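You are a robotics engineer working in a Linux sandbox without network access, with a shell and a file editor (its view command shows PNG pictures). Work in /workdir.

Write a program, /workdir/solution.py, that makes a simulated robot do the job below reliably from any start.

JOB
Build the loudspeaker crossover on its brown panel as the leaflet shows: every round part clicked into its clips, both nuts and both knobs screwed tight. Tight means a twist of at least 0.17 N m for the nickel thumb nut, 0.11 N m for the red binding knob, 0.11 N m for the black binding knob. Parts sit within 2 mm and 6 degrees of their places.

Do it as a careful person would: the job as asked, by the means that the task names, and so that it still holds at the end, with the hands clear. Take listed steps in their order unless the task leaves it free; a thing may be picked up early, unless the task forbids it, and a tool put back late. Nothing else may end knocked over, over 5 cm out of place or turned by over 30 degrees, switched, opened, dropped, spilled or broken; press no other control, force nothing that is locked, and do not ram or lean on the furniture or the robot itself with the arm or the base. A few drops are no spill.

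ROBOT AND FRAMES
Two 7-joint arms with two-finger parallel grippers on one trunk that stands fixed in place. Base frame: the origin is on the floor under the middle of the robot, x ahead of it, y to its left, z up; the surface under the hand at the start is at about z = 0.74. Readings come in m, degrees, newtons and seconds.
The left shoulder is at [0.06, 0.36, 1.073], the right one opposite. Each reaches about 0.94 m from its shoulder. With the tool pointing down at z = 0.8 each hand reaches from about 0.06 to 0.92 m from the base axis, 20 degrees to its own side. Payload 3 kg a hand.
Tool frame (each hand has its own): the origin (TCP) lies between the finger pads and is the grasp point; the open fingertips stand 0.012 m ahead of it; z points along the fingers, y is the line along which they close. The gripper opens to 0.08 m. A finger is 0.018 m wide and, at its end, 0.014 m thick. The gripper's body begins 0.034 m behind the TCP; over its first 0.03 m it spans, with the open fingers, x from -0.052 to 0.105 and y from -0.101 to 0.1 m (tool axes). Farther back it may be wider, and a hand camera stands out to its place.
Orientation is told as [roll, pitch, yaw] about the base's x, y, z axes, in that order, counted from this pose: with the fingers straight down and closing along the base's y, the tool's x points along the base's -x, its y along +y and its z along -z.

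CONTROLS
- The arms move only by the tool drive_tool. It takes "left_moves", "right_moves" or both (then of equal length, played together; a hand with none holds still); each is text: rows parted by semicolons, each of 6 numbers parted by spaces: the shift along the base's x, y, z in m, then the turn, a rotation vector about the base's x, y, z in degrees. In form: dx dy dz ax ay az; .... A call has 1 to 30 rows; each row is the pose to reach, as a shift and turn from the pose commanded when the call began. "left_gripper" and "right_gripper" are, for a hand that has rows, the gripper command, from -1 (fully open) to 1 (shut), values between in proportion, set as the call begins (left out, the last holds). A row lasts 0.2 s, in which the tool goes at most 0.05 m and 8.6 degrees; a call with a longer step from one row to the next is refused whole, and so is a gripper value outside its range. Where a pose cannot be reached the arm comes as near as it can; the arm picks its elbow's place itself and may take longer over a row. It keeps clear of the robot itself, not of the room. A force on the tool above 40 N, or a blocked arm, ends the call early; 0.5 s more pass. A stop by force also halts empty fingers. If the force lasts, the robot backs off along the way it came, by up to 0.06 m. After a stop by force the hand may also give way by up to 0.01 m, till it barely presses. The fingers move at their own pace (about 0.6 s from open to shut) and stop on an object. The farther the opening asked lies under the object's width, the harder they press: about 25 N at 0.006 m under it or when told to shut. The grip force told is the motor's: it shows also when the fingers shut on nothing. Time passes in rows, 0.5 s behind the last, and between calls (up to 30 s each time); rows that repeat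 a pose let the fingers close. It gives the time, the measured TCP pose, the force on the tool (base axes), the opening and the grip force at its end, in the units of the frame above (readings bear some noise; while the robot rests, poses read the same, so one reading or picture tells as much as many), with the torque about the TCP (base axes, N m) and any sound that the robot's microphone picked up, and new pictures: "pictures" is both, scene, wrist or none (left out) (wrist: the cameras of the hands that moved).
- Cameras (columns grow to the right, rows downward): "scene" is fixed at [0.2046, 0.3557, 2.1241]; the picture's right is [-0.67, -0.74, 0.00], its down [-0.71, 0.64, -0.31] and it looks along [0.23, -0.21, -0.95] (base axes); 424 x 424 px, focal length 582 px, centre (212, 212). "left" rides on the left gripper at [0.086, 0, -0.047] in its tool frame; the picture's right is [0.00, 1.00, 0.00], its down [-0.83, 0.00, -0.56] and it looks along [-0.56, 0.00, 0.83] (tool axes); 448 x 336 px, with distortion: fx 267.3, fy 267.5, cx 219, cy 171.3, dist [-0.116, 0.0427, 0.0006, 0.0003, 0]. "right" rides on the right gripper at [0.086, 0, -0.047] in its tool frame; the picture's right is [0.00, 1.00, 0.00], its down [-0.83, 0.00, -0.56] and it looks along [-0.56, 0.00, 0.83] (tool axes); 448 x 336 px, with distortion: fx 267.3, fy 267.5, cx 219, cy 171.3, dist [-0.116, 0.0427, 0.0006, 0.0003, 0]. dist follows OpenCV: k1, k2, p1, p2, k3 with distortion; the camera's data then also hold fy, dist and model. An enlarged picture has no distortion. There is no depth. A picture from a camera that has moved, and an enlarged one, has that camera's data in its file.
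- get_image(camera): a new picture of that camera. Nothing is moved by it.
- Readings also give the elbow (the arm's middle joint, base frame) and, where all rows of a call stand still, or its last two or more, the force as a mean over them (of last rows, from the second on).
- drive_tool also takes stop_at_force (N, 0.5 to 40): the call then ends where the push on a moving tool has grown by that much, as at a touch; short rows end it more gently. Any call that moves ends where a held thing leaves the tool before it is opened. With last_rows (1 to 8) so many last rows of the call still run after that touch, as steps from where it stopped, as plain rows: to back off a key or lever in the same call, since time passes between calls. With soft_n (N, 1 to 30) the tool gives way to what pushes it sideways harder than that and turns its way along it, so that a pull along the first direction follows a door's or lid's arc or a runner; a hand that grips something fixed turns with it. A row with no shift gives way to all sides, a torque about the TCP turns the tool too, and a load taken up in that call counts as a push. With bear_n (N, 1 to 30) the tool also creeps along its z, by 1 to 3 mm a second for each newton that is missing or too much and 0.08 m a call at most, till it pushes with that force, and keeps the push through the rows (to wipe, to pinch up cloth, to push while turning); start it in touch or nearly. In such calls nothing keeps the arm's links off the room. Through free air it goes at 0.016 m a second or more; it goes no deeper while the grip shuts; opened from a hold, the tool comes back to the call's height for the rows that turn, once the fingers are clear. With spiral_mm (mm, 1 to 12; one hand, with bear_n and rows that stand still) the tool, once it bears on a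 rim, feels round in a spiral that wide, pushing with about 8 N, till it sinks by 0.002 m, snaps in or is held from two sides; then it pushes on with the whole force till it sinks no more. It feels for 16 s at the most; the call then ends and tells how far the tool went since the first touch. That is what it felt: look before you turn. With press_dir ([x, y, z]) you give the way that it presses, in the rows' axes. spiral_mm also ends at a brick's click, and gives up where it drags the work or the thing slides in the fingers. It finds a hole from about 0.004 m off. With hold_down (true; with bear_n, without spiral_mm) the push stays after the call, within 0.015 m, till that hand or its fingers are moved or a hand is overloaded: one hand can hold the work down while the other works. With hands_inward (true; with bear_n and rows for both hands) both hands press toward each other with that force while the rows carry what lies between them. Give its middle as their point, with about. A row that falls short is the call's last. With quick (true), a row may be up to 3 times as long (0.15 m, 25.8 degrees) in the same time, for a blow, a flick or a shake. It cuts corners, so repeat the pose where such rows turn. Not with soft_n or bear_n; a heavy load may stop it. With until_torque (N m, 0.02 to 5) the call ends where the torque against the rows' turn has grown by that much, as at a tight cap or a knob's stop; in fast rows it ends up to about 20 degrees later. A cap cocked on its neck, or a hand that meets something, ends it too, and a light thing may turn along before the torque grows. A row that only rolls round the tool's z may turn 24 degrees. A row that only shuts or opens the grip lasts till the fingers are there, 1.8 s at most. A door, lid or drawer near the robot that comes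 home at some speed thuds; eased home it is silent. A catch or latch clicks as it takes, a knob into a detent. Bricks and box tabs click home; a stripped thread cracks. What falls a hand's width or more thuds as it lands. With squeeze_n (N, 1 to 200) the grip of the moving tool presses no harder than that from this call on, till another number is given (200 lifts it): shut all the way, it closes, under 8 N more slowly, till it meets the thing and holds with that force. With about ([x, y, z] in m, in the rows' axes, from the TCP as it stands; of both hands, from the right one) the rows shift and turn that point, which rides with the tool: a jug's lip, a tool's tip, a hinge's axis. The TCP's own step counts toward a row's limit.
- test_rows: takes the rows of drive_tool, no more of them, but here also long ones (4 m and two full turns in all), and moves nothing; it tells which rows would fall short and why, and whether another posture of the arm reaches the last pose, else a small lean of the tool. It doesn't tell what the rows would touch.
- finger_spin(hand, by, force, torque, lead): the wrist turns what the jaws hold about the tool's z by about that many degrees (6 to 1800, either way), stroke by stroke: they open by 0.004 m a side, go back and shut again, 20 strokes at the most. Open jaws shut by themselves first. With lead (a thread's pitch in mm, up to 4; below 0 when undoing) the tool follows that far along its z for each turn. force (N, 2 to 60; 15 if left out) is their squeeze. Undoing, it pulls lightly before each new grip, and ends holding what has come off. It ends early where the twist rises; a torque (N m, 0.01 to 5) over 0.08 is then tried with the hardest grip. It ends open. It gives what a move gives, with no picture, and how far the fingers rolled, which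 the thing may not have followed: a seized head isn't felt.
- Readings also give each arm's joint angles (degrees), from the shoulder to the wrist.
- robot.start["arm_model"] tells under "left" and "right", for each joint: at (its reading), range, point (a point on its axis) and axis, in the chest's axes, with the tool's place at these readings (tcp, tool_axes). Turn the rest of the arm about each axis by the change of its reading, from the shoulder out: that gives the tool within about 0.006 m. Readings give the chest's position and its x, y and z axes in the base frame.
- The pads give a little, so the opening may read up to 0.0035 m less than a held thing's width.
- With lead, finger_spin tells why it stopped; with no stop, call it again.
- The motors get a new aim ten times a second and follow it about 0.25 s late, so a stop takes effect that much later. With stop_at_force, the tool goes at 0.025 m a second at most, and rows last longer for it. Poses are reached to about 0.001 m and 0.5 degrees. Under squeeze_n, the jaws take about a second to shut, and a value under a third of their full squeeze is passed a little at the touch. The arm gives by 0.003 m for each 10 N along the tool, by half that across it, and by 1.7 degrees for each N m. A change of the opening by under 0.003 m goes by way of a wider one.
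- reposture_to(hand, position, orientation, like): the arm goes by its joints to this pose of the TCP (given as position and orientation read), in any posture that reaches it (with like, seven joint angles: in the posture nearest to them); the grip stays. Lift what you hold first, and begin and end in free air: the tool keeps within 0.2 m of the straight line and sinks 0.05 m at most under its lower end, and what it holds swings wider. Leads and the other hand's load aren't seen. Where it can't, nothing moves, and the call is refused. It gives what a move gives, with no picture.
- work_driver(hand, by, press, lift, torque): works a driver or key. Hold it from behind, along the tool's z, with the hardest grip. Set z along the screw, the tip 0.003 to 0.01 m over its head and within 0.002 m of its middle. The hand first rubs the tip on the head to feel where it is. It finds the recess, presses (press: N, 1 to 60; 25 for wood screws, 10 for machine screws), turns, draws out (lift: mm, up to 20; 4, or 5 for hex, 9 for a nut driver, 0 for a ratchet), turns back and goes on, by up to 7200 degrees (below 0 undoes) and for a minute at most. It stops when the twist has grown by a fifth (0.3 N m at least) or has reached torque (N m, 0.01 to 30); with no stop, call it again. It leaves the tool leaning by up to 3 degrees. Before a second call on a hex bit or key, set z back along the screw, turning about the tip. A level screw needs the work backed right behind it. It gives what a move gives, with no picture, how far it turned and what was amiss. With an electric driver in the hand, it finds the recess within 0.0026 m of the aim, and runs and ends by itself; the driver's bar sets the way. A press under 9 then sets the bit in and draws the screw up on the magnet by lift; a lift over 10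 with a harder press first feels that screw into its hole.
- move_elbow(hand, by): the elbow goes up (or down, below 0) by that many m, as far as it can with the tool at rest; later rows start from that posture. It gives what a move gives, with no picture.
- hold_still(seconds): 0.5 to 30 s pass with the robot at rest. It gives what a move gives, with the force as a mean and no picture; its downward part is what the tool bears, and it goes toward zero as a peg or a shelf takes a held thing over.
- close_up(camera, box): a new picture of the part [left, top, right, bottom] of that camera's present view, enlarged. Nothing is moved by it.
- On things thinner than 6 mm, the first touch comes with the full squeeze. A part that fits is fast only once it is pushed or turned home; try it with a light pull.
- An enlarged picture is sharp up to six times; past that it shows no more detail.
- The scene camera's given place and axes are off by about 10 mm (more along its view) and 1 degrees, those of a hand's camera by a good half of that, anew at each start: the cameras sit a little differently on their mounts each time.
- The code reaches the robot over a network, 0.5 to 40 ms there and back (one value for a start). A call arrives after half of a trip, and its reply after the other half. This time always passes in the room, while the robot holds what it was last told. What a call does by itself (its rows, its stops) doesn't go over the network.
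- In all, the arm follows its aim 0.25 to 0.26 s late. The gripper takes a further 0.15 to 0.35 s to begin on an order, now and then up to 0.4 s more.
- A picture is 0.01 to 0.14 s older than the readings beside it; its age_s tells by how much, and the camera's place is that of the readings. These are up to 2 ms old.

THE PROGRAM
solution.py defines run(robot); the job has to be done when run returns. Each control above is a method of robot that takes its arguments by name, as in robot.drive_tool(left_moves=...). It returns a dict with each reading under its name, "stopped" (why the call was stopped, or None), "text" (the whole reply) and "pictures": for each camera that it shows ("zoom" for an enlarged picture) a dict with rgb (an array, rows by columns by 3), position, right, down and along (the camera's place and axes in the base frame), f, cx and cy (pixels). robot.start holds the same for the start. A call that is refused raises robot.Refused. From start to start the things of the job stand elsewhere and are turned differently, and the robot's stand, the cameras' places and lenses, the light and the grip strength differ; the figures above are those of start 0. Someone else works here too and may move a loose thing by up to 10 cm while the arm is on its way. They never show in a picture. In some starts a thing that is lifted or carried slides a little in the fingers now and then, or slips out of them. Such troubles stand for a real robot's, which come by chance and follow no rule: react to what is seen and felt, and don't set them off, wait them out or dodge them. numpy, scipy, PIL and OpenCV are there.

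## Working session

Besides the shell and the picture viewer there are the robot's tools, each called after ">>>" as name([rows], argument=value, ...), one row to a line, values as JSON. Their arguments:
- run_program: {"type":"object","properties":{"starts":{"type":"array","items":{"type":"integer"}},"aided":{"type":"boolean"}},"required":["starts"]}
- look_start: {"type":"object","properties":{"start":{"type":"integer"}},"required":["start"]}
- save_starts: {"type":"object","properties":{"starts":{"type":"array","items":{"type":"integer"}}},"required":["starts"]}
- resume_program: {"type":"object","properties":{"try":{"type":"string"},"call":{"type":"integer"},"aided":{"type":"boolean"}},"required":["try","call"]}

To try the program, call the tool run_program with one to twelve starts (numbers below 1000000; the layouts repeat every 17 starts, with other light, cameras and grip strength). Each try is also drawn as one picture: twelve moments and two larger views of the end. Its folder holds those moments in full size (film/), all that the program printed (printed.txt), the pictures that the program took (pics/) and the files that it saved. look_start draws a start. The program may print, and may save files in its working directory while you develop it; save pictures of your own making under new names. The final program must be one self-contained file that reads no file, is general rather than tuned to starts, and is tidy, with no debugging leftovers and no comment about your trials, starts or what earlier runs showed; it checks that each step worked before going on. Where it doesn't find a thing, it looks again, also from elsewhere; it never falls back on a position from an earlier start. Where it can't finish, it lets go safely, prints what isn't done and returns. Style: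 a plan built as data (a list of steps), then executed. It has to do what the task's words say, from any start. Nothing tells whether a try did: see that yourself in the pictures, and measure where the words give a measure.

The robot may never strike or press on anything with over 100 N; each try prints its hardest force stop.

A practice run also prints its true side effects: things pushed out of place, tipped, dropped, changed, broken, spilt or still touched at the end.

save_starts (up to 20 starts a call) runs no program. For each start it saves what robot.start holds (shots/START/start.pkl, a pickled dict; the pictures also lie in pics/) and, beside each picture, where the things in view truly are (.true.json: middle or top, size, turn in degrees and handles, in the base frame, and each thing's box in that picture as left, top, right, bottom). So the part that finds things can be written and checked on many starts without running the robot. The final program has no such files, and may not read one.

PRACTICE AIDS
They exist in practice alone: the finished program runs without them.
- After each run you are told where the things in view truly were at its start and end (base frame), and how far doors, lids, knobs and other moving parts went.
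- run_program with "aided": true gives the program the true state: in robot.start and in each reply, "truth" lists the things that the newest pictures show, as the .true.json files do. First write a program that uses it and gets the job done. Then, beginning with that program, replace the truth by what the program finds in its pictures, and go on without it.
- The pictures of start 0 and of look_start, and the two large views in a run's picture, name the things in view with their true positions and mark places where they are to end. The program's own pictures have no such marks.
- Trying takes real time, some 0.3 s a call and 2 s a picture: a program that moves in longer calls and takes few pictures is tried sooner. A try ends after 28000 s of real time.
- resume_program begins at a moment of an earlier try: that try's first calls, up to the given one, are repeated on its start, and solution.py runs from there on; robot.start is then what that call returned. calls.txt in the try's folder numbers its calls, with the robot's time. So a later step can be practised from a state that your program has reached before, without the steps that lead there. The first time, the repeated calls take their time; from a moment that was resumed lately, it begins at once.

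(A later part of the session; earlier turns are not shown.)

```bash
cd /workdir && cat src/d_table.py src/e_room.py
```

```text
# ---------------------------------------------------------------- the table and what lies on it

def joined(tiles):
    """One view from enlarged pictures that a camera took from one place."""
    first, focal = tiles[0], 560.0
    spans = np.array([(np.array([[0, 0], tile.size - 1]) - tile.centre) / tile.focal for tile in tiles]) * focal
    low, high = spans[:, 0].min(0), spans[:, 1].max(0)
    size = tuple((high - low).astype(int))
    total, cover = 0, 1e-6
    for tile in tiles:
        gain = focal / tile.focal
        warp = np.c_[np.diag(gain), -tile.centre * gain - low]
        fade = np.outer(*(np.minimum(np.arange(n), np.arange(n)[::-1]).clip(1, 30) - 1 for n in tile.size[::-1]))
        fade = cv2.warpAffine(np.float32(fade), warp, size)[..., None]
        total, cover = total + fade * cv2.warpAffine(tile.rgb, warp, size), cover + fade
    view = copy.copy(first)
    view.rgb, view.size = np.uint8(total / cover), np.array(size)
    view.focal, view.centre = np.array([focal, focal]), -low
    return view, cv2.erode(np.uint8(cover[..., 0] > 0.5), np.ones((9, 9)), borderValue=0) > 0


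def surface(part, spacing=1.0):
    """Points all over a part."""
    corners = part.kind.corners
    along = np.r_[0, np.cumsum(np.linalg.norm(np.diff(corners, axis=0), axis=1))]
    r, h = (np.interp(np.r_[np.arange(0, along[-1], spacing), along], along, corners[:, k]) for k in (0, 1))
    angles = np.arange(0, 2 * np.pi, spacing * MM / part.kind.radius)
    circle = np.c_[np.cos(angles), np.sin(angles)] @ np.linalg.svd(part.axis[None])[2][1:]
    return part.centre + (r[:, None, None] * circle + h[:, None, None] * part.axis).reshape(-1, 3) * MM


def reach_down(kind, axes):
    """How far under its middle a part's lowest point lies."""
    cos = axes[..., 2, None]
    return (kind.corners[:, 0] * np.sqrt(np.maximum(1 - cos ** 2, 0)) - kind.corners[:, 1] * cos).max(-1) * MM


def disc(radius):
    return cv2.getStructuringElement(cv2.MORPH_ELLIPSE, (2 * radius + 1, 2 * radius + 1))


def grown(mask, radius):
    return cv2.dilate(np.uint8(mask), disc(radius)) > 0


class Table:
    """A map of the table, from views of it: what is bare, what is tray, and how high the rest may stand."""
    STEP, SHAPE = 2 * MM, (400, 620)

    def __init__(self, panel, sights):
        self.corner = panel[:2] - [0.36, 0.58]
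        self.xy = self.corner + np.moveaxis(np.indices(self.SHAPE), 0, -1) * self.STEP
        tints = np.vstack([sight.colour[::8, ::8][sight.valid[::8, ::8]] for sight in sights])
        counts, *_ = np.histogram2d(tints[:, 1], tints[:, 2], np.arange(-1.5, 1.5, 0.06))
        counts[22:28, 22:28] = 0
        peak = np.array(np.unravel_index(counts.argmax(), counts.shape)) * 0.06 - 1.47
        self.tint = np.median(tints[np.linalg.norm(tints[:, 1:] - peak, axis=1) < 0.1], 0)
        self.bare, self.tray, self.seen = np.zeros((3, *self.SHAPE), bool)
        self.take(sights)
        self.top = cv2.fillConvexPoly(np.zeros(self.SHAPE, np.uint8), cv2.convexHull(cv2.findNonZero(
            np.uint8(~grown(~self.bare, 3)))), 1)
        self.top = grown(self.top, 3)
        self.tray &= self.top & ~self.bare
        self.slope = self.leaflets(panel)
        self.ground = self.doubt = None

    def take(self, sights):
        """Makes these the views in which parts are looked for."""
        self.sights, self.things = sights, []
        for sight in sights:
            off = sight.colour - self.tint
            bare = (np.linalg.norm(off[..., 1:], axis=2) < 0.11) & (np.abs(off[..., 0] + 0.15) < 0.65)
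            bare = cv2.morphologyEx(np.uint8(bare), cv2.MORPH_OPEN, disc(3))
            plain = ~grown(np.linalg.norm(sight.edges, axis=2) > 0.4, 3) & (bare == 0)
            plain &= np.linalg.norm(sight.colour[..., 1:], axis=2) < 0.2
            count, patches = cv2.connectedComponents(cv2.morphologyEx(np.uint8(plain), cv2.MORPH_OPEN, disc(4)))
            areas = np.bincount(self.laid(sight, np.uint16(patches), TRAY_Z).ravel(), minlength=count) * self.STEP ** 2
            tray = (patches > 0) & (areas[patches] > 0.0045)
            self.bare |= self.laid(sight, bare, TABLE_Z) > 0
            self.tray |= self.laid(sight, np.uint8(tray), TRAY_Z) > 0
            self.seen |= self.laid(sight, np.ones_like(bare), TABLE_Z) > 0
            self.things.append((bare == 0) & ~grown(tray, 4))

    def laid(self, sight, image, z):
        """An image of that view laid on the map at a height; zero where the view doesn't reach."""
        square = np.float32([[0, 0], [0, 1], [1, 1], [1, 0]]) * 20
        near = sight.view.on_plane(sight.view.sight(sight.view.size / 2), z)[0]
        square += np.float32((near[:2] - self.corner)[::-1] / self.STEP)
        pixels = sight.view.pixel(np.c_[self.corner + square[:, ::-1] * self.STEP, np.full(4, z)])
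        warp = cv2.getPerspectiveTransform(square, np.float32(pixels))
        ahead = (self.xy - sight.view.place[:2]) @ sight.view.axes[:2, 2] > (sight.view.place[2] - z) * sight.view.axes[2, 2]
        return ahead * cv2.warpPerspective(image * sight.valid, warp, self.SHAPE[::-1],
                                           flags=cv2.INTER_NEAREST | cv2.WARP_INVERSE_MAP)

    def cells(self, points):
        at = np.rint((points[..., :2] - self.corner) / self.STEP).astype(int)
        return at[..., 0].clip(0, self.SHAPE[0] - 1), at[..., 1].clip(0, self.SHAPE[1] - 1)

    def leaflets(self, panel):
        """The height of what leans behind the work: it rises from where the bare table is last seen."""
        x = self.xy[..., 0]
        foot = np.where(grown(~grown(~self.bare, 1), 1), x, 0).max(0) + self.STEP
        hidden = (foot > panel[0] + 0.1) & (foot < np.where(self.seen, x, 0).max(0) - 0.008)
        foot = grey_closing(np.where(hidden, foot, x.max() + 0.01), 35)
        return np.where(x >= foot, np.minimum(TABLE_Z + 0.004 + LEAFLET_SLOPE * (x - foot), TABLE_Z + LEAFLET_HEIGHT), 0)

    def on_panel(self, panel, margin=0):
        local = base_to_panel(panel, np.dstack([self.xy, np.zeros(self.SHAPE)]))
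        return (np.abs(local[..., :2]) < np.array(PANEL_SIZE[:2]) / 2 + margin).all(-1)

    def with_panel(self, panel):
        """The heights of the ground with the panel, its clips and its posts."""
        heights = np.where(self.on_panel(panel), np.maximum(self.ground, PANEL_Z), self.ground)
        for step in PLAN:
            radius, end = step.kind.radius / MM, step.kind.length / MM / 2
            if step.kind.rod:
                ahead, left = np.meshgrid(np.arange(-radius - 2, radius + 2.1), np.arange(end - 7, end + 3.1))
                ahead, left, top = np.r_[ahead, ahead], np.r_[left, -left], step.base + 2 * radius
            else:
                (ahead, left), top = np.mgrid[-2:3, -2:3], POST_HEIGHTS[step.spot]
            points = panel_to_base(panel, np.dstack([ahead, left, 0 * left]) + [*step.spot, top])
            np.maximum.at(heights, self.cells(points), points[..., 2])
        return heights

    def level(self, panel, parts):
        """Works out the ground's height, and where there may be something on it besides these parts and the panel."""
        other = np.zeros(self.SHAPE, bool)
        for sight in self.sights:
            shown = np.ones(sight.valid.shape, np.uint8)
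            for part in parts:
                pixels = sight.view.pixel(surface(part, 3.0))
                if sight.view.shows(pixels).any():
                    cv2.fillConvexPoly(shown, cv2.convexHull(np.int32(pixels.round())), 0)
            shown = cv2.erode(shown, disc(7))
            other |= (self.laid(sight, shown, TABLE_Z) > 0) & (self.laid(sight, shown, TRAY_Z) > 0)
        near_parts = grown(self.with_parts(np.zeros(self.SHAPE), parts) > 0, 10)
        known = self.bare | self.tray
        nearest = tuple(distance_transform_edt(~known, return_distances=False, return_indices=True))
        tray = (self.tray[nearest] | (grown(self.tray, 3) & ~known)) & ~self.on_panel(panel, 2)
        self.ground = np.maximum(np.where(tray, TRAY_Z, TABLE_Z), self.slope)
        self.doubt = ~(known | (near_parts & ~other) | self.on_panel(panel, 6) | (grown(self.bare, 4) & grown(self.tray, 4)))

    def with_parts(self, heights, parts):
        heights = heights.copy()
        for part in parts:
            points = surface(part)
            np.maximum.at(heights, self.cells(points), points[:, 2])
        return heights

    def sights_on(self, point, count=3):
        """The nearest views that show a point well."""
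        def shows(sight):
            pixels = sight.view.pixel(point + 0.018 * np.array([[1, 0, 0], [-1, 0, 0], [0, 1, 0], [0, -1, 0]]))
            return sight.view.shows(pixels).all() and sight.valid[tuple(np.int32(pixels).T[::-1])].all()

        best = sorted(filter(shows, self.sights), key=lambda sight: np.linalg.norm(sight.view.place - point))
        return [sight.near(point, 0.065) for sight in best[:count]]

    def leads(self, kind, allowed):
        """Places where something stands that has a part's colour, the likeliest first."""
        mean, stray = COLOURS[kind.colour]
        alike = [1 / (1 + cv2.transform(((sight.colour - np.float32(mean)) / np.float32(stray)) ** 2,
                                        np.ones((1, 3))) ** 2 / 9) * things + np.float32(1e-6)
                 for sight, things in zip(self.sights, self.things)]
        top = 1.7 * kind.radius if kind.rod else kind.length
        score = 0
        for z in (TABLE_Z + top, TRAY_Z + top):
            maps = np.array([self.laid(sight, image, z) for sight, image in zip(self.sights, alike)])
            score = np.maximum(score, maps.sum(0) / np.maximum((maps > 0).sum(0), 1))
        score = cv2.GaussianBlur(np.float32(score * allowed), (0, 0), 0.4 * kind.radius / self.STEP)
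        for _ in range(110):
            _, best, _, at = cv2.minMaxLoc(score)
            if best < 0.14:
                break
            yield self.xy[at[::-1]]
            cv2.circle(score, at, round(max(0.012, 0.35 * kind.length, 0.8 * kind.radius) / self.STEP), 0, -1)

    def resting(self, kind):
        """A penalty on poses that reach into the table or a leaflet, or hang in the air."""
        def penalty(centres, axes):
            at = self.cells(centres)
            foot = centres[:, 2] - reach_down(kind, axes) - TABLE_Z
            odd = ~self.top[at] | (self.slope[at] > TABLE_Z + 0.01) | (kind.rod & (np.abs(axes[:, 2]) > 0.75))
            return 30 * np.maximum(-foot - 0.001, 0) + 10 * np.maximum(foot - 0.028, 0) + 0.2 * odd
        return penalty

    def search(self, kind, allowed, count):
        """The best finds of a kind of part among the allowed cells."""
        penalty, finds = self.resting(kind), []
        for spot in self.leads(kind, allowed):
            sights = self.sights_on(np.r_[spot, TRAY_Z])[:2]
            finds += guesses(kind, spot, sights, penalty) if sights else []
        for keep, shift, tilt, finest in ((8 * count + 14, 3.0, 15, 1.2), (2 * count + 3, 1.5, 6, 0.5)):
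            finds = [(part, self.sights_on(part.centre)) for part in best_apart(finds, keep)]
            finds = [refine(part, sights, shift, tilt, finest, penalty, count=100) for part, sights in finds if sights]
        finds = [(part, self.sights_on(part.centre)) for part in finds]
        finds = [(right_way_up(part, sights, 0.5, penalty), len(sights)) for part, sights in finds if sights]
        return [replace(part, match=part.match - 0.12 * (views == 1)) for part, views in finds]

    def find_parts(self, panel, wanted, known, phantoms):
        """Finds loose parts, as many of each kind as wanted tells: first round the panel, then on it and far off.
        Phantoms are earlier finds that a closer look did not bear out."""
        parts = []
        free = self.top & (self.slope < TABLE_Z + 0.012) & (self.with_parts(np.zeros(self.SHAPE), known) == 0)
        usual = ~self.on_panel(panel, 2) & (np.abs(self.xy[..., 1] - panel[1]) < 0.4)
        for area, least in ((usual, FOUND), (grown(~usual, 5), FOUND + 0.1)):
            finds = []
            for kind, count in wanted.items():
                missing = count - sum(part.kind is kind for part in parts)
                finds += self.search(kind, free & area, missing) if missing > 0 else []
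            for part in finds:
                part.match -= 0.12 * sum(ghost.kind is part.kind and np.linalg.norm(ghost.centre - part.centre) < 0.008
                                         for ghost in phantoms)
            for part in sorted(finds, key=lambda part: -part.match):
                if part.match > least and sum(other.kind is part.kind for other in parts) < wanted[part.kind]:
                    parts += [] if any(overlap(part, other) for other in parts + known) else [part]
        return parts


def best_apart(finds, count):
    """The best finds, leaving out those that repeat a better one."""
    kept = []
    for part in sorted(finds, key=lambda part: -part.match):
        if not any(np.linalg.norm(part.centre - other.centre) < 0.003 and abs(part.axis @ other.axis) > 0.97
                   for other in kept):
            kept.append(part)
    return kept[:count]


def inside(part, points):
    along = (points - part.centre) @ part.axis
    out = np.linalg.norm(points - part.centre - along[:, None] * part.axis, axis=1)
    return (np.abs(along) < part.kind.length / 2) & (out < part.kind.radius)


def overlap(part, other):
    return any(inside(b, a.centre + 0.7 * (surface(a, 4.0) - a.centre)).mean() > 0.15
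               for a, b in ((part, other), (other, part)))


def guesses(kind, spot, sights, penalty, scatter=5.0):
    """The likeliest poses of a part near a spot: one lying flat and one at any lean."""
    chance = np.random.default_rng(1)
    flat, count = (600, 1000) if kind.rod else (300, 1100)
    axes = chance.normal(size=(count, 3))
    axes[:, 2] *= 0.25 if kind.rod else 1.5
    axes[:flat] *= [1, 1, 0] if kind.rod else [0, 0, 1]
    axes /= np.linalg.norm(axes, axis=1, keepdims=True)
    foot = chance.choice([TABLE_Z, TRAY_Z, TRAY_Z + (0.004 if kind.rod else 0.008)], count, p=[0.5, 0.35, 0.15])
    centres = np.c_[spot + chance.normal(size=(count, 2)) * scatter * MM, foot + reach_down(kind, axes)]
    scores = likeness(kind, centres, axes, sights, 2.0) - penalty(centres, axes)
    return [Part(kind, centres[i], axes[i], scores[i]) for i in (scores[:flat].argmax(), flat + scores[flat:].argmax())]


def right_way_up(part, sights, finest, penalty):
    """For a part with a top and a foot: the better of its pose and the one upside down."""
    if not part.kind.sided:
        return part
    waist = part.kind.waist[:, 1].mean() * MM * part.axis
    flipped = refine(Part(part.kind, part.centre + 2 * waist, -part.axis), sights, 1.5, 8, finest, penalty)
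    return max(part, flipped, key=lambda p: p.match)


def follow_panel(views, panel, mount, covers):
    """The panel's place as views from one point show its print, and the number of points of the print that agree.
    Covers are the parts that may hide some of it."""
    points = panel_to_base(panel, LINE_POINTS)
    rays = views[0].place - points
    ways = (points[:, None] + (rays / rays[:, 2:])[:, None] * np.arange(0.5, 90, 2)[:, None] * MM).reshape(-1, 3)
    hidden = np.zeros(len(points), bool)
    for part in covers:
        hidden |= inside(part, ways).reshape(len(points), -1).any(1)
    prior = np.r_[panel + line_shift(views, panel, 8), mount]
    slack = np.r_[0.01, 0.01, 0.0004, 0.02, 1e-7 * np.ones(6)]
    state = prior
    for width in (2, 1):
        lines = [find_lines(view, state[:4], width) for view in views]
        lines = [(which[~hidden[which]], sight[~hidden[which]]) for which, sight in lines]
        state, misses = fit_lines(views, lines, prior, slack, state, 0.15 * width)
    return np.r_[state[:2], panel[2], state[3]], int((misses < 0.3).sum())


# ---------------------------------------------------------------- choosing poses for the hand

# Points on the hand in mm of the tool frame; a finger's y counts outward from its pad.
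FINGER = MM * np.array([(x, y, 12.5) for x in np.linspace(-9, 9, 5) for y in np.linspace(0, 14, 5)] +
                       [(x, y, z) for x in (-9, 0, 9) for y, z in ((0, 3), (14, 3), (0, -6), (14, -6), (19, -10), (26, -16))])
BODY = MM * np.array([(x, y, -34 if abs(y) < 80 else -41) for x in (-15, 15) for y in np.linspace(-101, 101, 17)] +
                     [(x, y, -43 - max(x - 45, 0) / 4) for x in np.linspace(-52, 105, 14) for y in (-22, 0, 22)] +
                     [revolved(r, z, t) for r, z in ((50, -75), (60, -150)) for t in np.arange(12) * np.pi / 6])
FINGERTIP = 0.0125
TILTS = np.arange(-35, 56, 5.0)
SQUARE = {'clip': 10, 'slip': 10, 'screw': 3.5}


def fingers(openings):
    one = FINGER + np.multiply.outer(openings, LEFT / 2)[..., None, :]
    return np.concatenate([one, one * [1, -1, 1]], -2)


class Room:
    """How high things stand on the table: known things spread to the sides by a little (tight) and by more (loose),
    things that may be there (doubtful), and all of them together (highest)."""

    def __init__(self, table, heights):
        self.cells = table.cells
        self.tight, self.loose = (cv2.dilate(np.float32(heights), disc(radius)) for radius in (1, 3))
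        self.doubtful = np.float32(table.doubt * (TABLE_Z + UNKNOWN_HEIGHT))
        self.highest = np.maximum(self.loose, cv2.dilate(self.doubtful, disc(3)))

    def sunk(self, heights, places, axes, points):
        """How deep points of the tool frame lie in these heights, at each of many poses."""
        spots = places[:, None] + points @ axes.swapaxes(1, 2)
        return heights[self.cells(spots)] - spots[..., 2]

    def crowding(self, places, axes, openings):
        """A cost on poses at which the hand touches things or comes near them."""
        points = fingers(openings)
        tight = np.clip(self.sunk(self.tight, places, axes, points) / MM + 1.4, 0, 4)
        loose = np.clip(self.sunk(self.loose, places, axes, points) / MM, 0, 4)
        doubtful = self.sunk(self.doubtful, places, axes, points) > 0.01
        body = np.maximum(self.sunk(self.highest, places, axes, BODY).max(1) / MM + 7, 0)
        return 15 * tight.mean(1) + tight.max(1) + 1.5 * loose.mean(1) + 12 * doubtful.mean(1) + body ** 2 / 2


@dataclass(eq=False)
class Pose:
    arm: Arm
    place: np.ndarray
    axes: np.ndarray
    opening: float
    cost: float

    def back(self, by):
        return self.place - by * self.axes[:, 2]


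def tilted(axes, degrees):
    """Tool axes turned about the line along which the fingers close."""
    return axes @ Rotation.from_rotvec(np.multiply.outer(degrees, LEFT), degrees=True).as_matrix()


def skew(kind, axes):
    """The tilt of the hand that makes a part lie or stand as on the panel, from the part's axis in the tool frame."""
    x, z = axes[..., 0], axes[..., 2]
    angle = np.degrees(np.arctan2(z, x) if kind.rod else np.arctan2(x, -z))
    return np.where(np.abs(axes[..., 1]) > 0.7, 0, angle if kind.sided else wrap(2 * angle) / 2)


def rest_cost(kind, off):
    """A cost on letting a part go that many degrees off its right attitude: it drops back, or stays on its side."""
    off = np.abs(wrap(off) if kind.sided else wrap(2 * off) / 2)
    return np.minimum((off / 7) ** 2, 18 + ((off - 90) / 7) ** 2)


def lean_cost(axes):
    return (np.degrees(np.arccos(np.clip(-axes[..., 2, 2], -1, 1))) / 22) ** 2


def grips(part):
    """Ways to take a part: the tool's axes, the part's width between the pads and a shift along the tool's x."""
    kind, ways = part.kind, []
    level = unit(np.cross(part.axis, UP) + 1e-6 * LEFT)
    lines = [(turn(part.axis, angle) @ level, 2 * kind.radius) for angle in range(0, 360, 10)]
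    lines += [(sign * part.axis, kind.length) for sign in (-1, 1) if kind.rod]
    for line, width in lines:
        if abs(line[2]) < 0.6:
            down = unit(line[2] * line - UP)
            upright = np.c_[np.cross(line, down), line, down]
            square = np.clip(-skew(kind, upright.T @ part.axis), TILTS[0], TILTS[-1])
            for tilt in [square, *TILTS[1::2]]:
                shifts = (-4, 0, 4) if kind.rod and width < kind.length else {0, -0.12 * tilt * (abs(tilt) > 15)}
                ways += [(tilted(upright, tilt), width, shift * MM) for shift in shifts]
    return (np.array(column) for column in zip(*ways))


def best_grasp(room, arms, part, seats, step, bias):
    """The best pose in which to take a part, minding what comes after. Seats tells for each arm what it costs to fit
    the part; bias adds the caller's own costs."""
    kind = part.kind
    axes, widths, shifts = grips(part)
    held = part.axis @ axes
    off = skew(kind, held)
    staged = 12 + (rest_cost(kind, off[:, None] - TILTS[1:-1]) + np.abs(TILTS[1:-1]) / 20).min(1)
    direct = np.where((np.abs(off) < SQUARE[step.action] - 2) & (np.abs(held[:, 1]) < 0.7), 0.4 * np.abs(off), BARRED)
    options = []
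    for bite in np.unique(np.maximum(kind.bite - np.array([0, 0.7, 1.4, 2.5, 4, 5, 6.5]) * MM, MM)):
        places = part.waist() + (bite - FINGERTIP) * axes[..., 2] - shifts[:, None] * axes[..., 0]
        closed = room.crowding(places, axes, widths + 0.003) + room.crowding(places - 0.02 * axes[..., 2], axes, widths + 0.012)
        for play, tax in ((0.014, 0), (0.008, 1.5)):
            costs = closed + room.crowding(places, axes, widths + play) + tax + 0.008 / bite + lean_cost(axes) + 200 * np.abs(shifts)
            for arm in arms:
                total = costs + arm.strain(places, axes) + np.minimum(direct + seats[arm], staged) + bias(arm, places, axes)
                i = total.argmin()
                options.append(Pose(arm, places[i], axes[i], widths[i] + play, total[i]))
    return min(options, key=lambda pose: pose.cost)


def best_seat(room, arm, held, seat, inertia=0.2):
    """The best pose of the tool that brings a held part (given in the tool frame) to its seat; inertia is the cost of
    turning the hand from where it is."""
    kind = held.kind
    along = math.degrees(math.atan2(seat.axis[1], seat.axis[0]))
    yaws = [along, along + 180] if kind.rod else np.arange(-180, 180, 15)
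    axes = tilted(np.array([attitude(yaw=yaw) for yaw in yaws]), skew(kind, held.axis))
    places, openings = seat.centre - axes @ held.centre, np.full(len(axes), 2 * kind.radius + 0.006)
    costs = room.crowding(places + 0.003 * UP, axes, openings) + arm.strain(places, axes) + 0.6 * (1 + axes[:, 0, 0])
    i = (costs + inertia * np.linalg.norm(axes - arm.axes, axis=(1, 2))).argmin()
    return Pose(arm, places[i], axes[i], openings[i], costs[i])


def best_rest(room, arms, arm, held, panel):
    """The best pose of the tool in which to set a held part down on the free table before the panel."""
    kind = held.kind
    off = skew(kind, held.axis)
    tilts = np.r_[np.clip(off, TILTS[0], TILTS[-1]), TILTS]
    axes = np.concatenate([tilted(attitude(yaw=yaw), tilts) for yaw in range(-180, 180, 30)])
    lying = axes @ held.axis
    wrong = np.tile(rest_cost(kind, off - tilts) * (abs(held.axis[1]) < 0.7), 12) + 4 * lying[:, 0] ** 2
    openings, options = np.full(len(axes), arm.width + 0.008), []
    ring = 0.05 * np.array([revolved(r, 0, t) for r in (0, 0.4, 0.7, 1) for t in np.arange(16) * np.pi / 8])
    for ahead, left in np.mgrid[-130:-261:-30, -180:181:30].reshape(2, -1).T:
        spot = panel_to_base(panel, [ahead, left, -PANEL_SIZE[2]])
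        taken = np.mean(room.highest[room.cells(spot + ring)] > TABLE_Z + 0.002)
        if taken < 0.3:
            places = spot + np.outer(reach_down(kind, lying), UP) - axes @ held.centre
            costs = wrong + room.crowding(places + 0.002 * UP, axes, openings) + arm.strain(places, axes) + 0.5 * lean_cost(axes)
            costs += 200 * taken + sum(100 * max(0.05 - other.slack(spot, TOOL_DOWN), 0) for other in arms) - ahead / 100
            i = costs.argmin()
            options.append(Pose(arm, places[i], axes[i], openings[i], costs[i]))
    if not options:
        raise Trouble('there is no free place on the table')
    return min(options, key=lambda pose: pose.cost)
```

```bash
cd /workdir && cat src/f_bench.py
```

```text
# ---------------------------------------------------------------- the work

class Bench:
    """What the robot knows of the work, and the ways in which it looks at it and handles it."""

    def __init__(self, robot):
        self.arms = [Arm(robot, 'left'), Arm(robot, 'right')]
        self.panel = self.table = self.held = None
        self.loose, self.phantoms, self.done, self.tried = [], [], [], []

    def fitted(self):
        return [step.seated(self.panel) for step in self.done]

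    def room(self, without=None):
        parts = [part for part in self.loose + self.fitted() if part is not without]
        return Room(self.table, self.table.with_parts(self.table.with_panel(self.panel), parts))

    def carried(self):
        return self.held.out_of(self.arm.place, self.arm.axes)

    def holds(self):
        """Whether the fingers stand as far apart as the held part is wide."""
        kind = self.held.kind
        return -0.0045 < self.arm.width - (kind.length if abs(self.held.axis[1]) > 0.7 else 2 * kind.radius) < 0.002

    # ------------------------------------------------------------ getting about

    def travel(self, place, axes, opening=None):
        """Takes the working hand to a pose: straight if the way is free, else over what is in the way."""
        arm, top = self.arm, -np.inf
        brisk = self.held is None and np.linalg.norm(np.r_[place - arm.place, turn_between(arm.axes, axes) * MM]) > 0.08
        if self.table:
            room, poses = self.room(), arm.way(place, axes, 0.004, 3)
            points = np.vstack([BODY, fingers(arm.width), fingers(opening or arm.width)] +
                               ([surface(self.held, 4.0)] if self.held else []))
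            lack = room.sunk(room.highest, poses[:, :3], np.array([leaning(pose) for pose in poses]), points).max(1)
            lack += 0.025 if brisk else 0.008
            top = (poses[:, 2] + lack).max() if lack.max() > 0 else top
        if top > arm.place[2]:
            arm.move(np.r_[arm.place[:2], top])
        arm.move(np.r_[place[:2], max(top, place[2])], axes, brisk, opening=opening)
        if top > place[2]:
            arm.move(place, axes)

    def park(self):
        self.travel(PARKED * np.array([1, self.arm.outward, 1]), TOOL_DOWN)

    def use(self, arm):
        if arm is not self.arm:
            self.park()
            self.arm = arm

    # ------------------------------------------------------------ finding things

    def spot_panel(self):
        """The panel's rough place, from high above."""
        for ahead, outward in ((0.42, 0.08), (0.5, 0.2), (0.4, -0.05), (0.35, 0.3)):
            self.travel(np.array([ahead, outward * self.arm.outward, 1.05]), TOOL_DOWN)
            match, panel, _ = spot_panel(self.arm.picture())
            log('spot', round(match, 2), panel)  #DEV
            if match > 0.5:
                return panel
        raise Trouble('the panel is not to be seen')

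    def get_bearings(self):
        """Finds the panel, calibrates each camera on it, and maps the table."""
        self.arm, sights = self.arms[1], []
        for arm in self.arms:
            self.use(arm)
            for attempt in range(3):
                found = calibrate(arm, self.spot_panel() if attempt or self.panel is None else self.panel)
                if found is not None:
                    break
            else:
                raise Trouble('the %s camera cannot be calibrated on the panel' % arm.side)
            self.panel = found
            sights += self.overlook(self.panel, SURVEY_VIEWS)
        self.map_table(sights)

    def overlook(self, middle, stations):
        """Wide views from stations round a place."""
        arm, sights = self.arm, []
        for ahead, outward, yaw in stations:
            axes = attitude(yaw=yaw)
            place = [min(middle[0] + ahead, self.panel[0] + 0.185), middle[1] + arm.outward * outward, SURVEY_Z]
            self.travel(arm.within_reach(np.array(place), axes), axes)
            sights.append(arm.sight())
        return sights

    def map_table(self, sights):
        self.table = Table(self.panel, sights)
        wanted = Counter(step.kind for step in PLAN if step not in self.done)
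        self.loose = self.table.find_parts(self.panel, wanted, self.fitted(), self.phantoms)
        self.table.level(self.panel, self.loose + self.fitted())
        log('found', len(self.loose), 'of', sum(wanted.values()), [(p.kind.name[:9], round(p.match, 2)) for p in self.loose if p.match < 0.62])  #DEV
        keep('map', self, sights)  #DEV

    def survey(self):
        """Looks over the whole table anew."""
        sights, middle = [], self.panel[:2] + np.random.default_rng(len(self.phantoms)).uniform(-0.02, 0.02, 2)
        for arm in sorted(self.arms, key=lambda arm: arm is not self.arm):
            self.use(arm)
            sights += self.overlook(middle, SURVEY_VIEWS)
        self.map_table(sights)

    def search_near(self, kind, place):
        """Looks for one part round the place where it last was."""
        self.table.take(self.overlook(place, SEARCH_VIEWS))
        finds = self.table.find_parts(self.panel, {kind: 1}, self.loose + self.fitted(), self.phantoms)
        log('search', kind.name, place, finds and (finds[0].centre, finds[0].axis, finds[0].match))  #DEV
        self.loose += [part for part in finds if np.linalg.norm(part.centre - place) < 0.25]

    def track_panel(self, tiles):
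        """Takes the panel's place anew from its print; tells whether enough of it was seen."""
        covers = self.fitted() + ([self.carried()] if self.held else [])
        panel, count = follow_panel(tiles, self.panel, self.arm.mount, covers)
        log('track', count, ((panel - self.panel) * 1000).round(1), true_panel(panel))  #DEV
        if count >= 25:
            self.panel = panel
        return count >= 25

    def find_panel(self):
        """Finds the panel again after it has been moved."""
        self.panel = self.spot_panel()
        self.travel(self.arm.facing(self.panel[:3], 0.23, TOOL_DOWN), TOOL_DOWN)
        if not self.track_panel(self.arm.tiles()):
            raise Trouble('the print on the panel is not to be seen')

    def look_at(self, part, pose):
        """The part as two close views show it; the hand ends just short of a pose in which it would hold it."""
        arm, sights = self.arm, []
        size = math.hypot(part.kind.radius, part.kind.length / 2)
        room, near = self.room(part), pose.back(0.03 + max(part.kind.length / 2 * abs(part.axis[2]), part.kind.radius))
        sides = near - 0.025 * pose.axes[:, 2] + np.outer([-0.045, 0.045], pose.axes[:, 1])
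        axes = np.array([pose.axes] * 2)
        costs = room.crowding(sides, axes, np.full(2, pose.opening)) + arm.strain(sides, axes)
        aside = sides[(costs + np.linalg.norm(sides - arm.place, axis=1)).argmin()]
        aside[2] += max(room.sunk(room.highest, aside[None], axes[:1], BODY).max() + 0.01, 0)
        for place in (arm.within_reach(aside, pose.axes), near):
            self.travel(place, pose.axes, pose.opening)
            sights.append(Sight(arm.zoom_on(part.centre, size + 0.02), arm.white))
        found = refine(part, sights, 1.5, 4)
        if found.match < SURE:
            penalty = self.table.resting(part.kind)
            tries = [part] + guesses(part.kind, part.centre[:2], sights, penalty, 8.0)
            tries = [refine(refine(guess, sights, 4, 15, 1.0, penalty), sights, 1.5, 5) for guess in tries]
            found = max(tries + [found], key=lambda part: part.match)
        found = right_way_up(found, sights, 0.25, None)
        found.match = min(likeness(found.kind, found.centre[None], found.axis[None], [sight], 0.5)[0] for sight in sights)
        log('look', part.kind.name, round(found.match, 2), 'moved', ((found.centre - part.centre) * 1000).round(1), found.axis.round(2), true_error(found))  #DEV
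        keep('look', found, sights)  #DEV
        return found

    def check_hold(self):
        """Sees how the part lies between the fingers now."""
        arm, kind = self.arm, self.held.kind
        if not self.holds():
            raise Trouble('the %s has slipped in the fingers' % kind.name)
        sights, expected = [Sight(arm.zoom(IN_HAND_BOX), arm.white)], self.carried()

        def penalty(centres, _):
            return 0.004 * np.minimum(np.linalg.norm(centres - expected.centre, axis=1) / MM, 3) ** 2

        found = refine(expected, sights, (1.5, 0.4, 1.5), (1, 5, 1), 0.15, penalty, arm.axes)
        if found.match < SURE:
            wide = refine(expected, sights, (6, 0.4, 4), (1, 25, 1), 0.6, penalty, arm.axes, count=400)
            found = max(found, refine(wide, sights, (1.5, 0.4, 1.5), (1, 5, 1), 0.15, penalty, arm.axes), key=lambda part: part.match)
        held = found.into(arm.place, arm.axes)
        log('hold', round(found.match, 2), (held.centre * 1000).round(1), 'skew', skew(kind, held.axis).round(1), 'was', (self.held.centre * 1000).round(1), 'w', arm.width, true_error(found))  #DEV
        keep('hold', found, sights)  #DEV
        if found.match > LEAST:
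            self.held = held

    # ------------------------------------------------------------ handling things

    def plan_grasp(self, part, step, near=None):
        room, seat = self.room(part), step.seated(self.panel)
        usual = Part(part.kind, np.array([0, 0, 0.006]), AHEAD if part.kind.rod else -UP)
        seats = {arm: best_seat(room, arm, usual, seat).cost for arm in self.arms}

        def bias(arm, places, axes):
            costs = 0.7 * (arm is not self.arm) + 0.1 * np.linalg.norm(axes - arm.axes, axis=(1, 2))
            for pose in self.tried:
                closing = axes[..., 1] @ pose.axes[:, 1]
                alike = (closing * (axes[..., 2] @ pose.axes[:, 2])) ** 12
                costs = costs + (7 + 2 * closing) * alike * np.exp(-(np.linalg.norm(places - pose.place, axis=1) / 0.007) ** 2)
            if near:
                costs = costs + 3 * np.minimum(np.linalg.norm(axes - near.axes, axis=(1, 2)) + (arm is not near.arm), 1)
            return costs

        return best_grasp(room, self.arms, part, seats, step, bias)

    def choose(self, step):
        """The loose part for a step, and a way to take it; looks for it if none is known."""
        for _ in range(2):
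            if not any(part.kind is step.kind for part in self.loose):
                self.survey()
        options = [(part, self.plan_grasp(part, step)) for part in self.loose if part.kind is step.kind]
        if not options:
            raise Trouble('the %s is nowhere to be seen' % step.kind.name)
        seat = step.seated(self.panel).centre
        return min(options, key=lambda o: o[1].cost + 20 * np.linalg.norm(o[0].centre - seat))

    def take(self, step):
        """Shuts the fingers on the part for a step."""
        part, grasp = self.choose(step)
        for _ in range(3):
            log('grasp', grasp.arm.side, 'cost', round(grasp.cost, 1), grasp.place, np.round(lean_and_yaw(grasp.axes)[0]), np.round(lean_and_yaw(grasp.axes)[1]), 'held', (part.into(grasp.place, grasp.axes).centre * 1000).round(1))  #DEV
            if grasp.cost >= BARRED:
                raise Trouble('the %s is out of reach' % step.kind.name)
            self.use(grasp.arm)
            found = self.look_at(part, grasp)
            self.loose.remove(part)
            if found.match < LEAST or any(overlap(found, other) for other in self.fitted()):
                self.phantoms.append(part)
                self.tried.append(grasp)
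                self.search_near(step.kind, part.centre)
                raise Trouble('the %s is not where it was seen' % step.kind.name)
            part, before = at_rest(found), grasp
            self.loose.append(part)
            grasp = self.plan_grasp(part, step, before)
            if grasp.arm is before.arm and np.linalg.norm(turn_between(grasp.axes, before.axes)) < 25:
                break
        self.use(grasp.arm)
        arm, along = self.arm, grasp.axes[:, 2]
        clear = ((grasp.place - surface(part, 3.0)) @ along).max() + FINGERTIP + 0.004
        self.tried.append(grasp)
        self.travel(grasp.back(clear + 0.012), grasp.axes, grasp.opening)
        arm.settle(grasp.back(clear), grasp.axes, 0.0008)
        met = arm.creep(grasp.place, grasp.axes, along, 0.009, 0.002, 5)
        held = part.into(arm.place, arm.axes)
        log('down', met, (arm.axes.T @ (arm.place - grasp.place) * 1000).round(1), arm.force)  #DEV
        if met and held.waist()[2] > FINGERTIP - 0.0005:
            raise Trouble('the fingers met something beside the %s' % step.kind.name)
        if met:
            arm.shift(-0.0007 * along)
        arm.grip(0, squeeze_n=SQUEEZE)
        self.loose.remove(part)
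        self.held = squared(part.into(arm.place, arm.axes))
        if not self.holds():
            width = arm.width
            self.let_go(grasp.opening)
            raise Trouble('the fingers shut to %.0f mm, not on the %s' % (width / MM, step.kind.name))

    def lift(self):
        arm = self.arm
        if arm.shift(0.012 * unit(UP - arm.axes[:, 2]), pace=0.004, stop_at_force=10)['stopped'] and self.holds():
            raise Trouble('the %s is caught on something' % self.let_go().kind.name)
        self.check_hold()

    def let_go(self, opening=0):
        """Opens the fingers a little and draws them back; the part is loose again."""
        arm, part = self.arm, self.carried()
        arm.grip(max(arm.width + 0.0075, opening))
        self.held = None
        self.loose.append(part)
        arm.shift(-0.035 * arm.axes[:, 2], pace=0.012)
        return part

    def set_down(self):
        """Puts the held part on the free table, as nearly in its right attitude as the hand can."""
        arm = self.arm
        rest = best_rest(self.room(), self.arms, arm, self.held, self.panel)
        log('rest', round(rest.cost, 1), rest.place, np.round(lean_and_yaw(rest.axes)[0]), np.round(lean_and_yaw(rest.axes)[1]))  #DEV
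        self.travel(rest.place + 0.014 * UP, rest.axes)
        self.check_hold()
        part = self.carried()
        drop = part.centre[2] - reach_down(part.kind, part.axis) - TABLE_Z
        arm.creep(arm.place - (drop + 0.002) * UP, rest.axes, -UP, 0.008, 0.0012, 2.5)
        part = self.let_go()
        self.loose[-1] = at_rest(part, 45)
        self.tried = []

    def fits(self, step, inertia):
        """The pose that brings the held part to its seat, or None if it is held too badly for that."""
        held, pose = self.held, best_seat(self.room(), self.arm, self.held, step.seated(self.panel), inertia)
        good = abs(skew(held.kind, held.axis)) < SQUARE[step.action] and abs(held.axis[1]) < 0.7
        return pose if good and pose.cost < 25 and abs(held.centre[0]) < (0.007 if held.kind.rod else 0.003) else None

    def started(self, step):
        """Whether the held part is already some way into its clips or on its post."""
        part, seat = self.carried(), step.seated(self.panel)
        off = part.centre - seat.centre
        return np.linalg.norm(off[:2]) < 0.003 and off[2] < step.entry() - 0.002 and abs(part.axis @ seat.axis) > 0.98

    def line_up(self, step):
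        """Lifts the held part and brings it just over its clips or its post. Returns the pose at its seat, or None."""
        arm = self.arm
        self.lift()
        pose = self.fits(step, 0.2)
        if pose:
            self.travel(pose.place + (step.entry() + 0.03) * UP, pose.axes)
            if not self.track_panel(arm.tiles()):
                self.find_panel()
                return self.line_up(step)
            self.check_hold()
            pose = self.fits(step, 100)
        if pose:
            arm.move(pose.place + (step.entry() + 0.004) * UP, pose.axes)
            self.check_hold()
            pose = self.fits(step, 100)
        if pose:
            arm.settle(pose.place + (step.entry() + 0.003) * UP, pose.axes)
        return pose

    def clip(self, step, pose):
        """Presses a round part into its clips."""
        arm = self.arm
        arm.creep(pose.place + step.entry() * UP, pose.axes, -UP, 0.004, 0.0015, 3)
        met = arm.creep(pose.place - 0.001 * UP, pose.axes, -UP, 0.03, 0.001, 15)
        log('clip', met, ((arm.place - pose.place) * 1000).round(1), arm.force)  #DEV
        arm.shift(arm.force * [0.1, 0.1, 0.2] * MM)

    def slip(self, step, pose):
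        """Lowers a part down its post till it rests."""
        arm = self.arm
        for _ in range(8):
            height = arm.place[2]
            met = arm.creep(pose.place - 0.0005 * UP, pose.axes, -UP, 0.003, 0.001, 3.5)
            log('slip', met, ((arm.place - pose.place) * 1000).round(1), arm.force)  #DEV
            if not met or arm.place[2] > height - 0.0006 or arm.place[2] < pose.place[2] + 0.0025:
                break
        if arm.place[2] - pose.place[2] > step.entry() - 0.0015:
            raise Trouble('the %s missed its post' % step.kind.name)

    def screw(self, step, pose):
        """Sets a nut or knob on its post, runs it down stroke by stroke and tightens it."""
        arm = self.arm
        self.slip(step, pose)
        log('caught', true_part(self.carried()))  #DEV
        seat, opening = step.seated(self.panel), 2 * step.kind.radius + 0.008
        bottom = seat.centre[2] + step.kind.waist[:, 1].mean() * MM + FINGERTIP - step.kind.bite
        place = np.r_[seat.centre[:2], arm.place[2]]

        def new_grip():
            arm.grip(opening)
            arm.roll(arm.roll_left(1))
            arm.settle(place, attitude(yaw=lean_and_yaw(arm.axes)[1]))
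            arm.grip(0, squeeze_n=SQUEEZE)

        for _ in range(14):
            stroke = arm.roll_left(-1)
            turned = arm.roll(-stroke, PITCH * stroke / 360, until_torque=0.1)
            seated = arm.reply['stopped']
            place[2] = max(place[2] + PITCH * turned / 360, bottom)
            log('stroke', round(turned), bool(seated), ((arm.place - [*place[:2], bottom]) * 1000).round(1), arm.force, arm.width, true_part(seat))  #DEV
            new_grip()
            if seated:
                turned = arm.roll(-45, pace=3, until_torque=2.4 * step.twist)
                log('tighten', round(turned), bool(arm.reply['stopped']), true_part(seat))  #DEV
                new_grip()
                turned = arm.roll(-15, pace=1.5, until_torque=1.3 * step.twist)
                log('test', round(turned), bool(arm.reply['stopped']), true_part(seat))  #DEV
                if arm.reply['stopped']:
                    return
        self.held = seat.into(arm.place, arm.axes)
        raise Trouble('the %s does not come tight' % self.let_go().kind.name)

    def inspect(self, step, pose):
        """Looks whether the part that was just let go sits in its place."""
        part = self.loose[-1]
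        found = self.look_at(step.seated(self.panel), pose)
        if not self.track_panel(self.arm.tiles()):
            self.find_panel()
        seat = step.seated(self.panel)
        off, slant = np.linalg.norm(found.centre - seat.centre), angle_between(found.axis, seat.axis)
        log('inspect', ((found.centre - seat.centre) * 1000).round(1), round(slant, 1))  #DEV
        self.loose.remove(part)
        if found.match > LEAST and off < 0.002 and (slant if found.kind.sided else min(slant, 180 - slant)) < 6:
            return
        self.loose.append(found if found.match > LEAST else part)
        raise Trouble('the %s does not sit in its place' % step.kind.name)

    def recover(self):
        """After a mishap: gets the hand empty and clear."""
        arm = self.arm
        if self.held and arm.shift(-0.02 * arm.axes[:, 2], pace=0.004, stop_at_force=8)['stopped'] and self.holds():
            self.let_go()
        if not self.held:
            arm.shift(-0.02 * arm.axes[:, 2], pace=0.01)
        if self.held and arm.width > 0.004:
            try:
                return self.set_down()
            except Trouble:
                pass
        if self.held:
            part = self.let_go()
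            self.loose.remove(part)
            self.search_near(part.kind, part.centre * [1, 1, 0] + TABLE_Z * UP)

    def carry_out(self, step):
        """Does one step of the plan and checks it; tries again where it goes wrong."""
        self.tried, self.phantoms, trouble = [], [], None
        for _ in range(ATTEMPTS):
            try:
                self.take(step)
                pose = self.started(step) and self.fits(step, 100) or self.line_up(step)
                if not pose:
                    self.set_down()
                    continue
                getattr(self, step.action)(step, pose)
                pose = replace(pose, axes=self.arm.axes)
                self.let_go()
                self.inspect(step, pose)
                self.done.append(step)
                return
            except Trouble as error:
                trouble = error
                print('%s; trying again' % error)
                log('TROUBLE', error)  #DEV
                self.recover()
        raise trouble or Trouble('the %s cannot be taken the right way' % step.kind.name)


def at_rest(part, within=6):
    """The part set lying or standing, if it nearly is."""
    for axis in (UP, -UP, unit(part.axis * [1, 1, 0])):
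        if angle_between(part.axis, axis) < within:
            sinks = reach_down(part.kind, part.axis) - reach_down(part.kind, axis) if within > 10 else 0
            return replace(part, centre=part.centre - sinks * UP, axis=axis)
    return part


def squared(held):
    """A part, in the tool frame, as the pads set it when they shut."""
    axis = LEFT * np.sign(held.axis[1]) if abs(held.axis[1]) > 0.7 else unit(held.axis * [1, 0, 1])
    return replace(held, centre=held.centre * [1, 0, 1], axis=axis)


def run(robot):
    robot = Spy(robot)  #DEV
    bench = Bench(robot)
    try:
        bench.get_bearings()
        for step in PLAN:
            log('STEP', step.kind.name, step.spot)  #DEV
            bench.carry_out(step)
    except Trouble as error:
        print('Stopped: %s.' % error)
    bench.park()
    left = [step.kind.name for step in PLAN if step not in bench.done]
    print('Not done: %s.' % ', '.join(left) if left else 'The crossover is built.')
    report(bench)  #DEV
```

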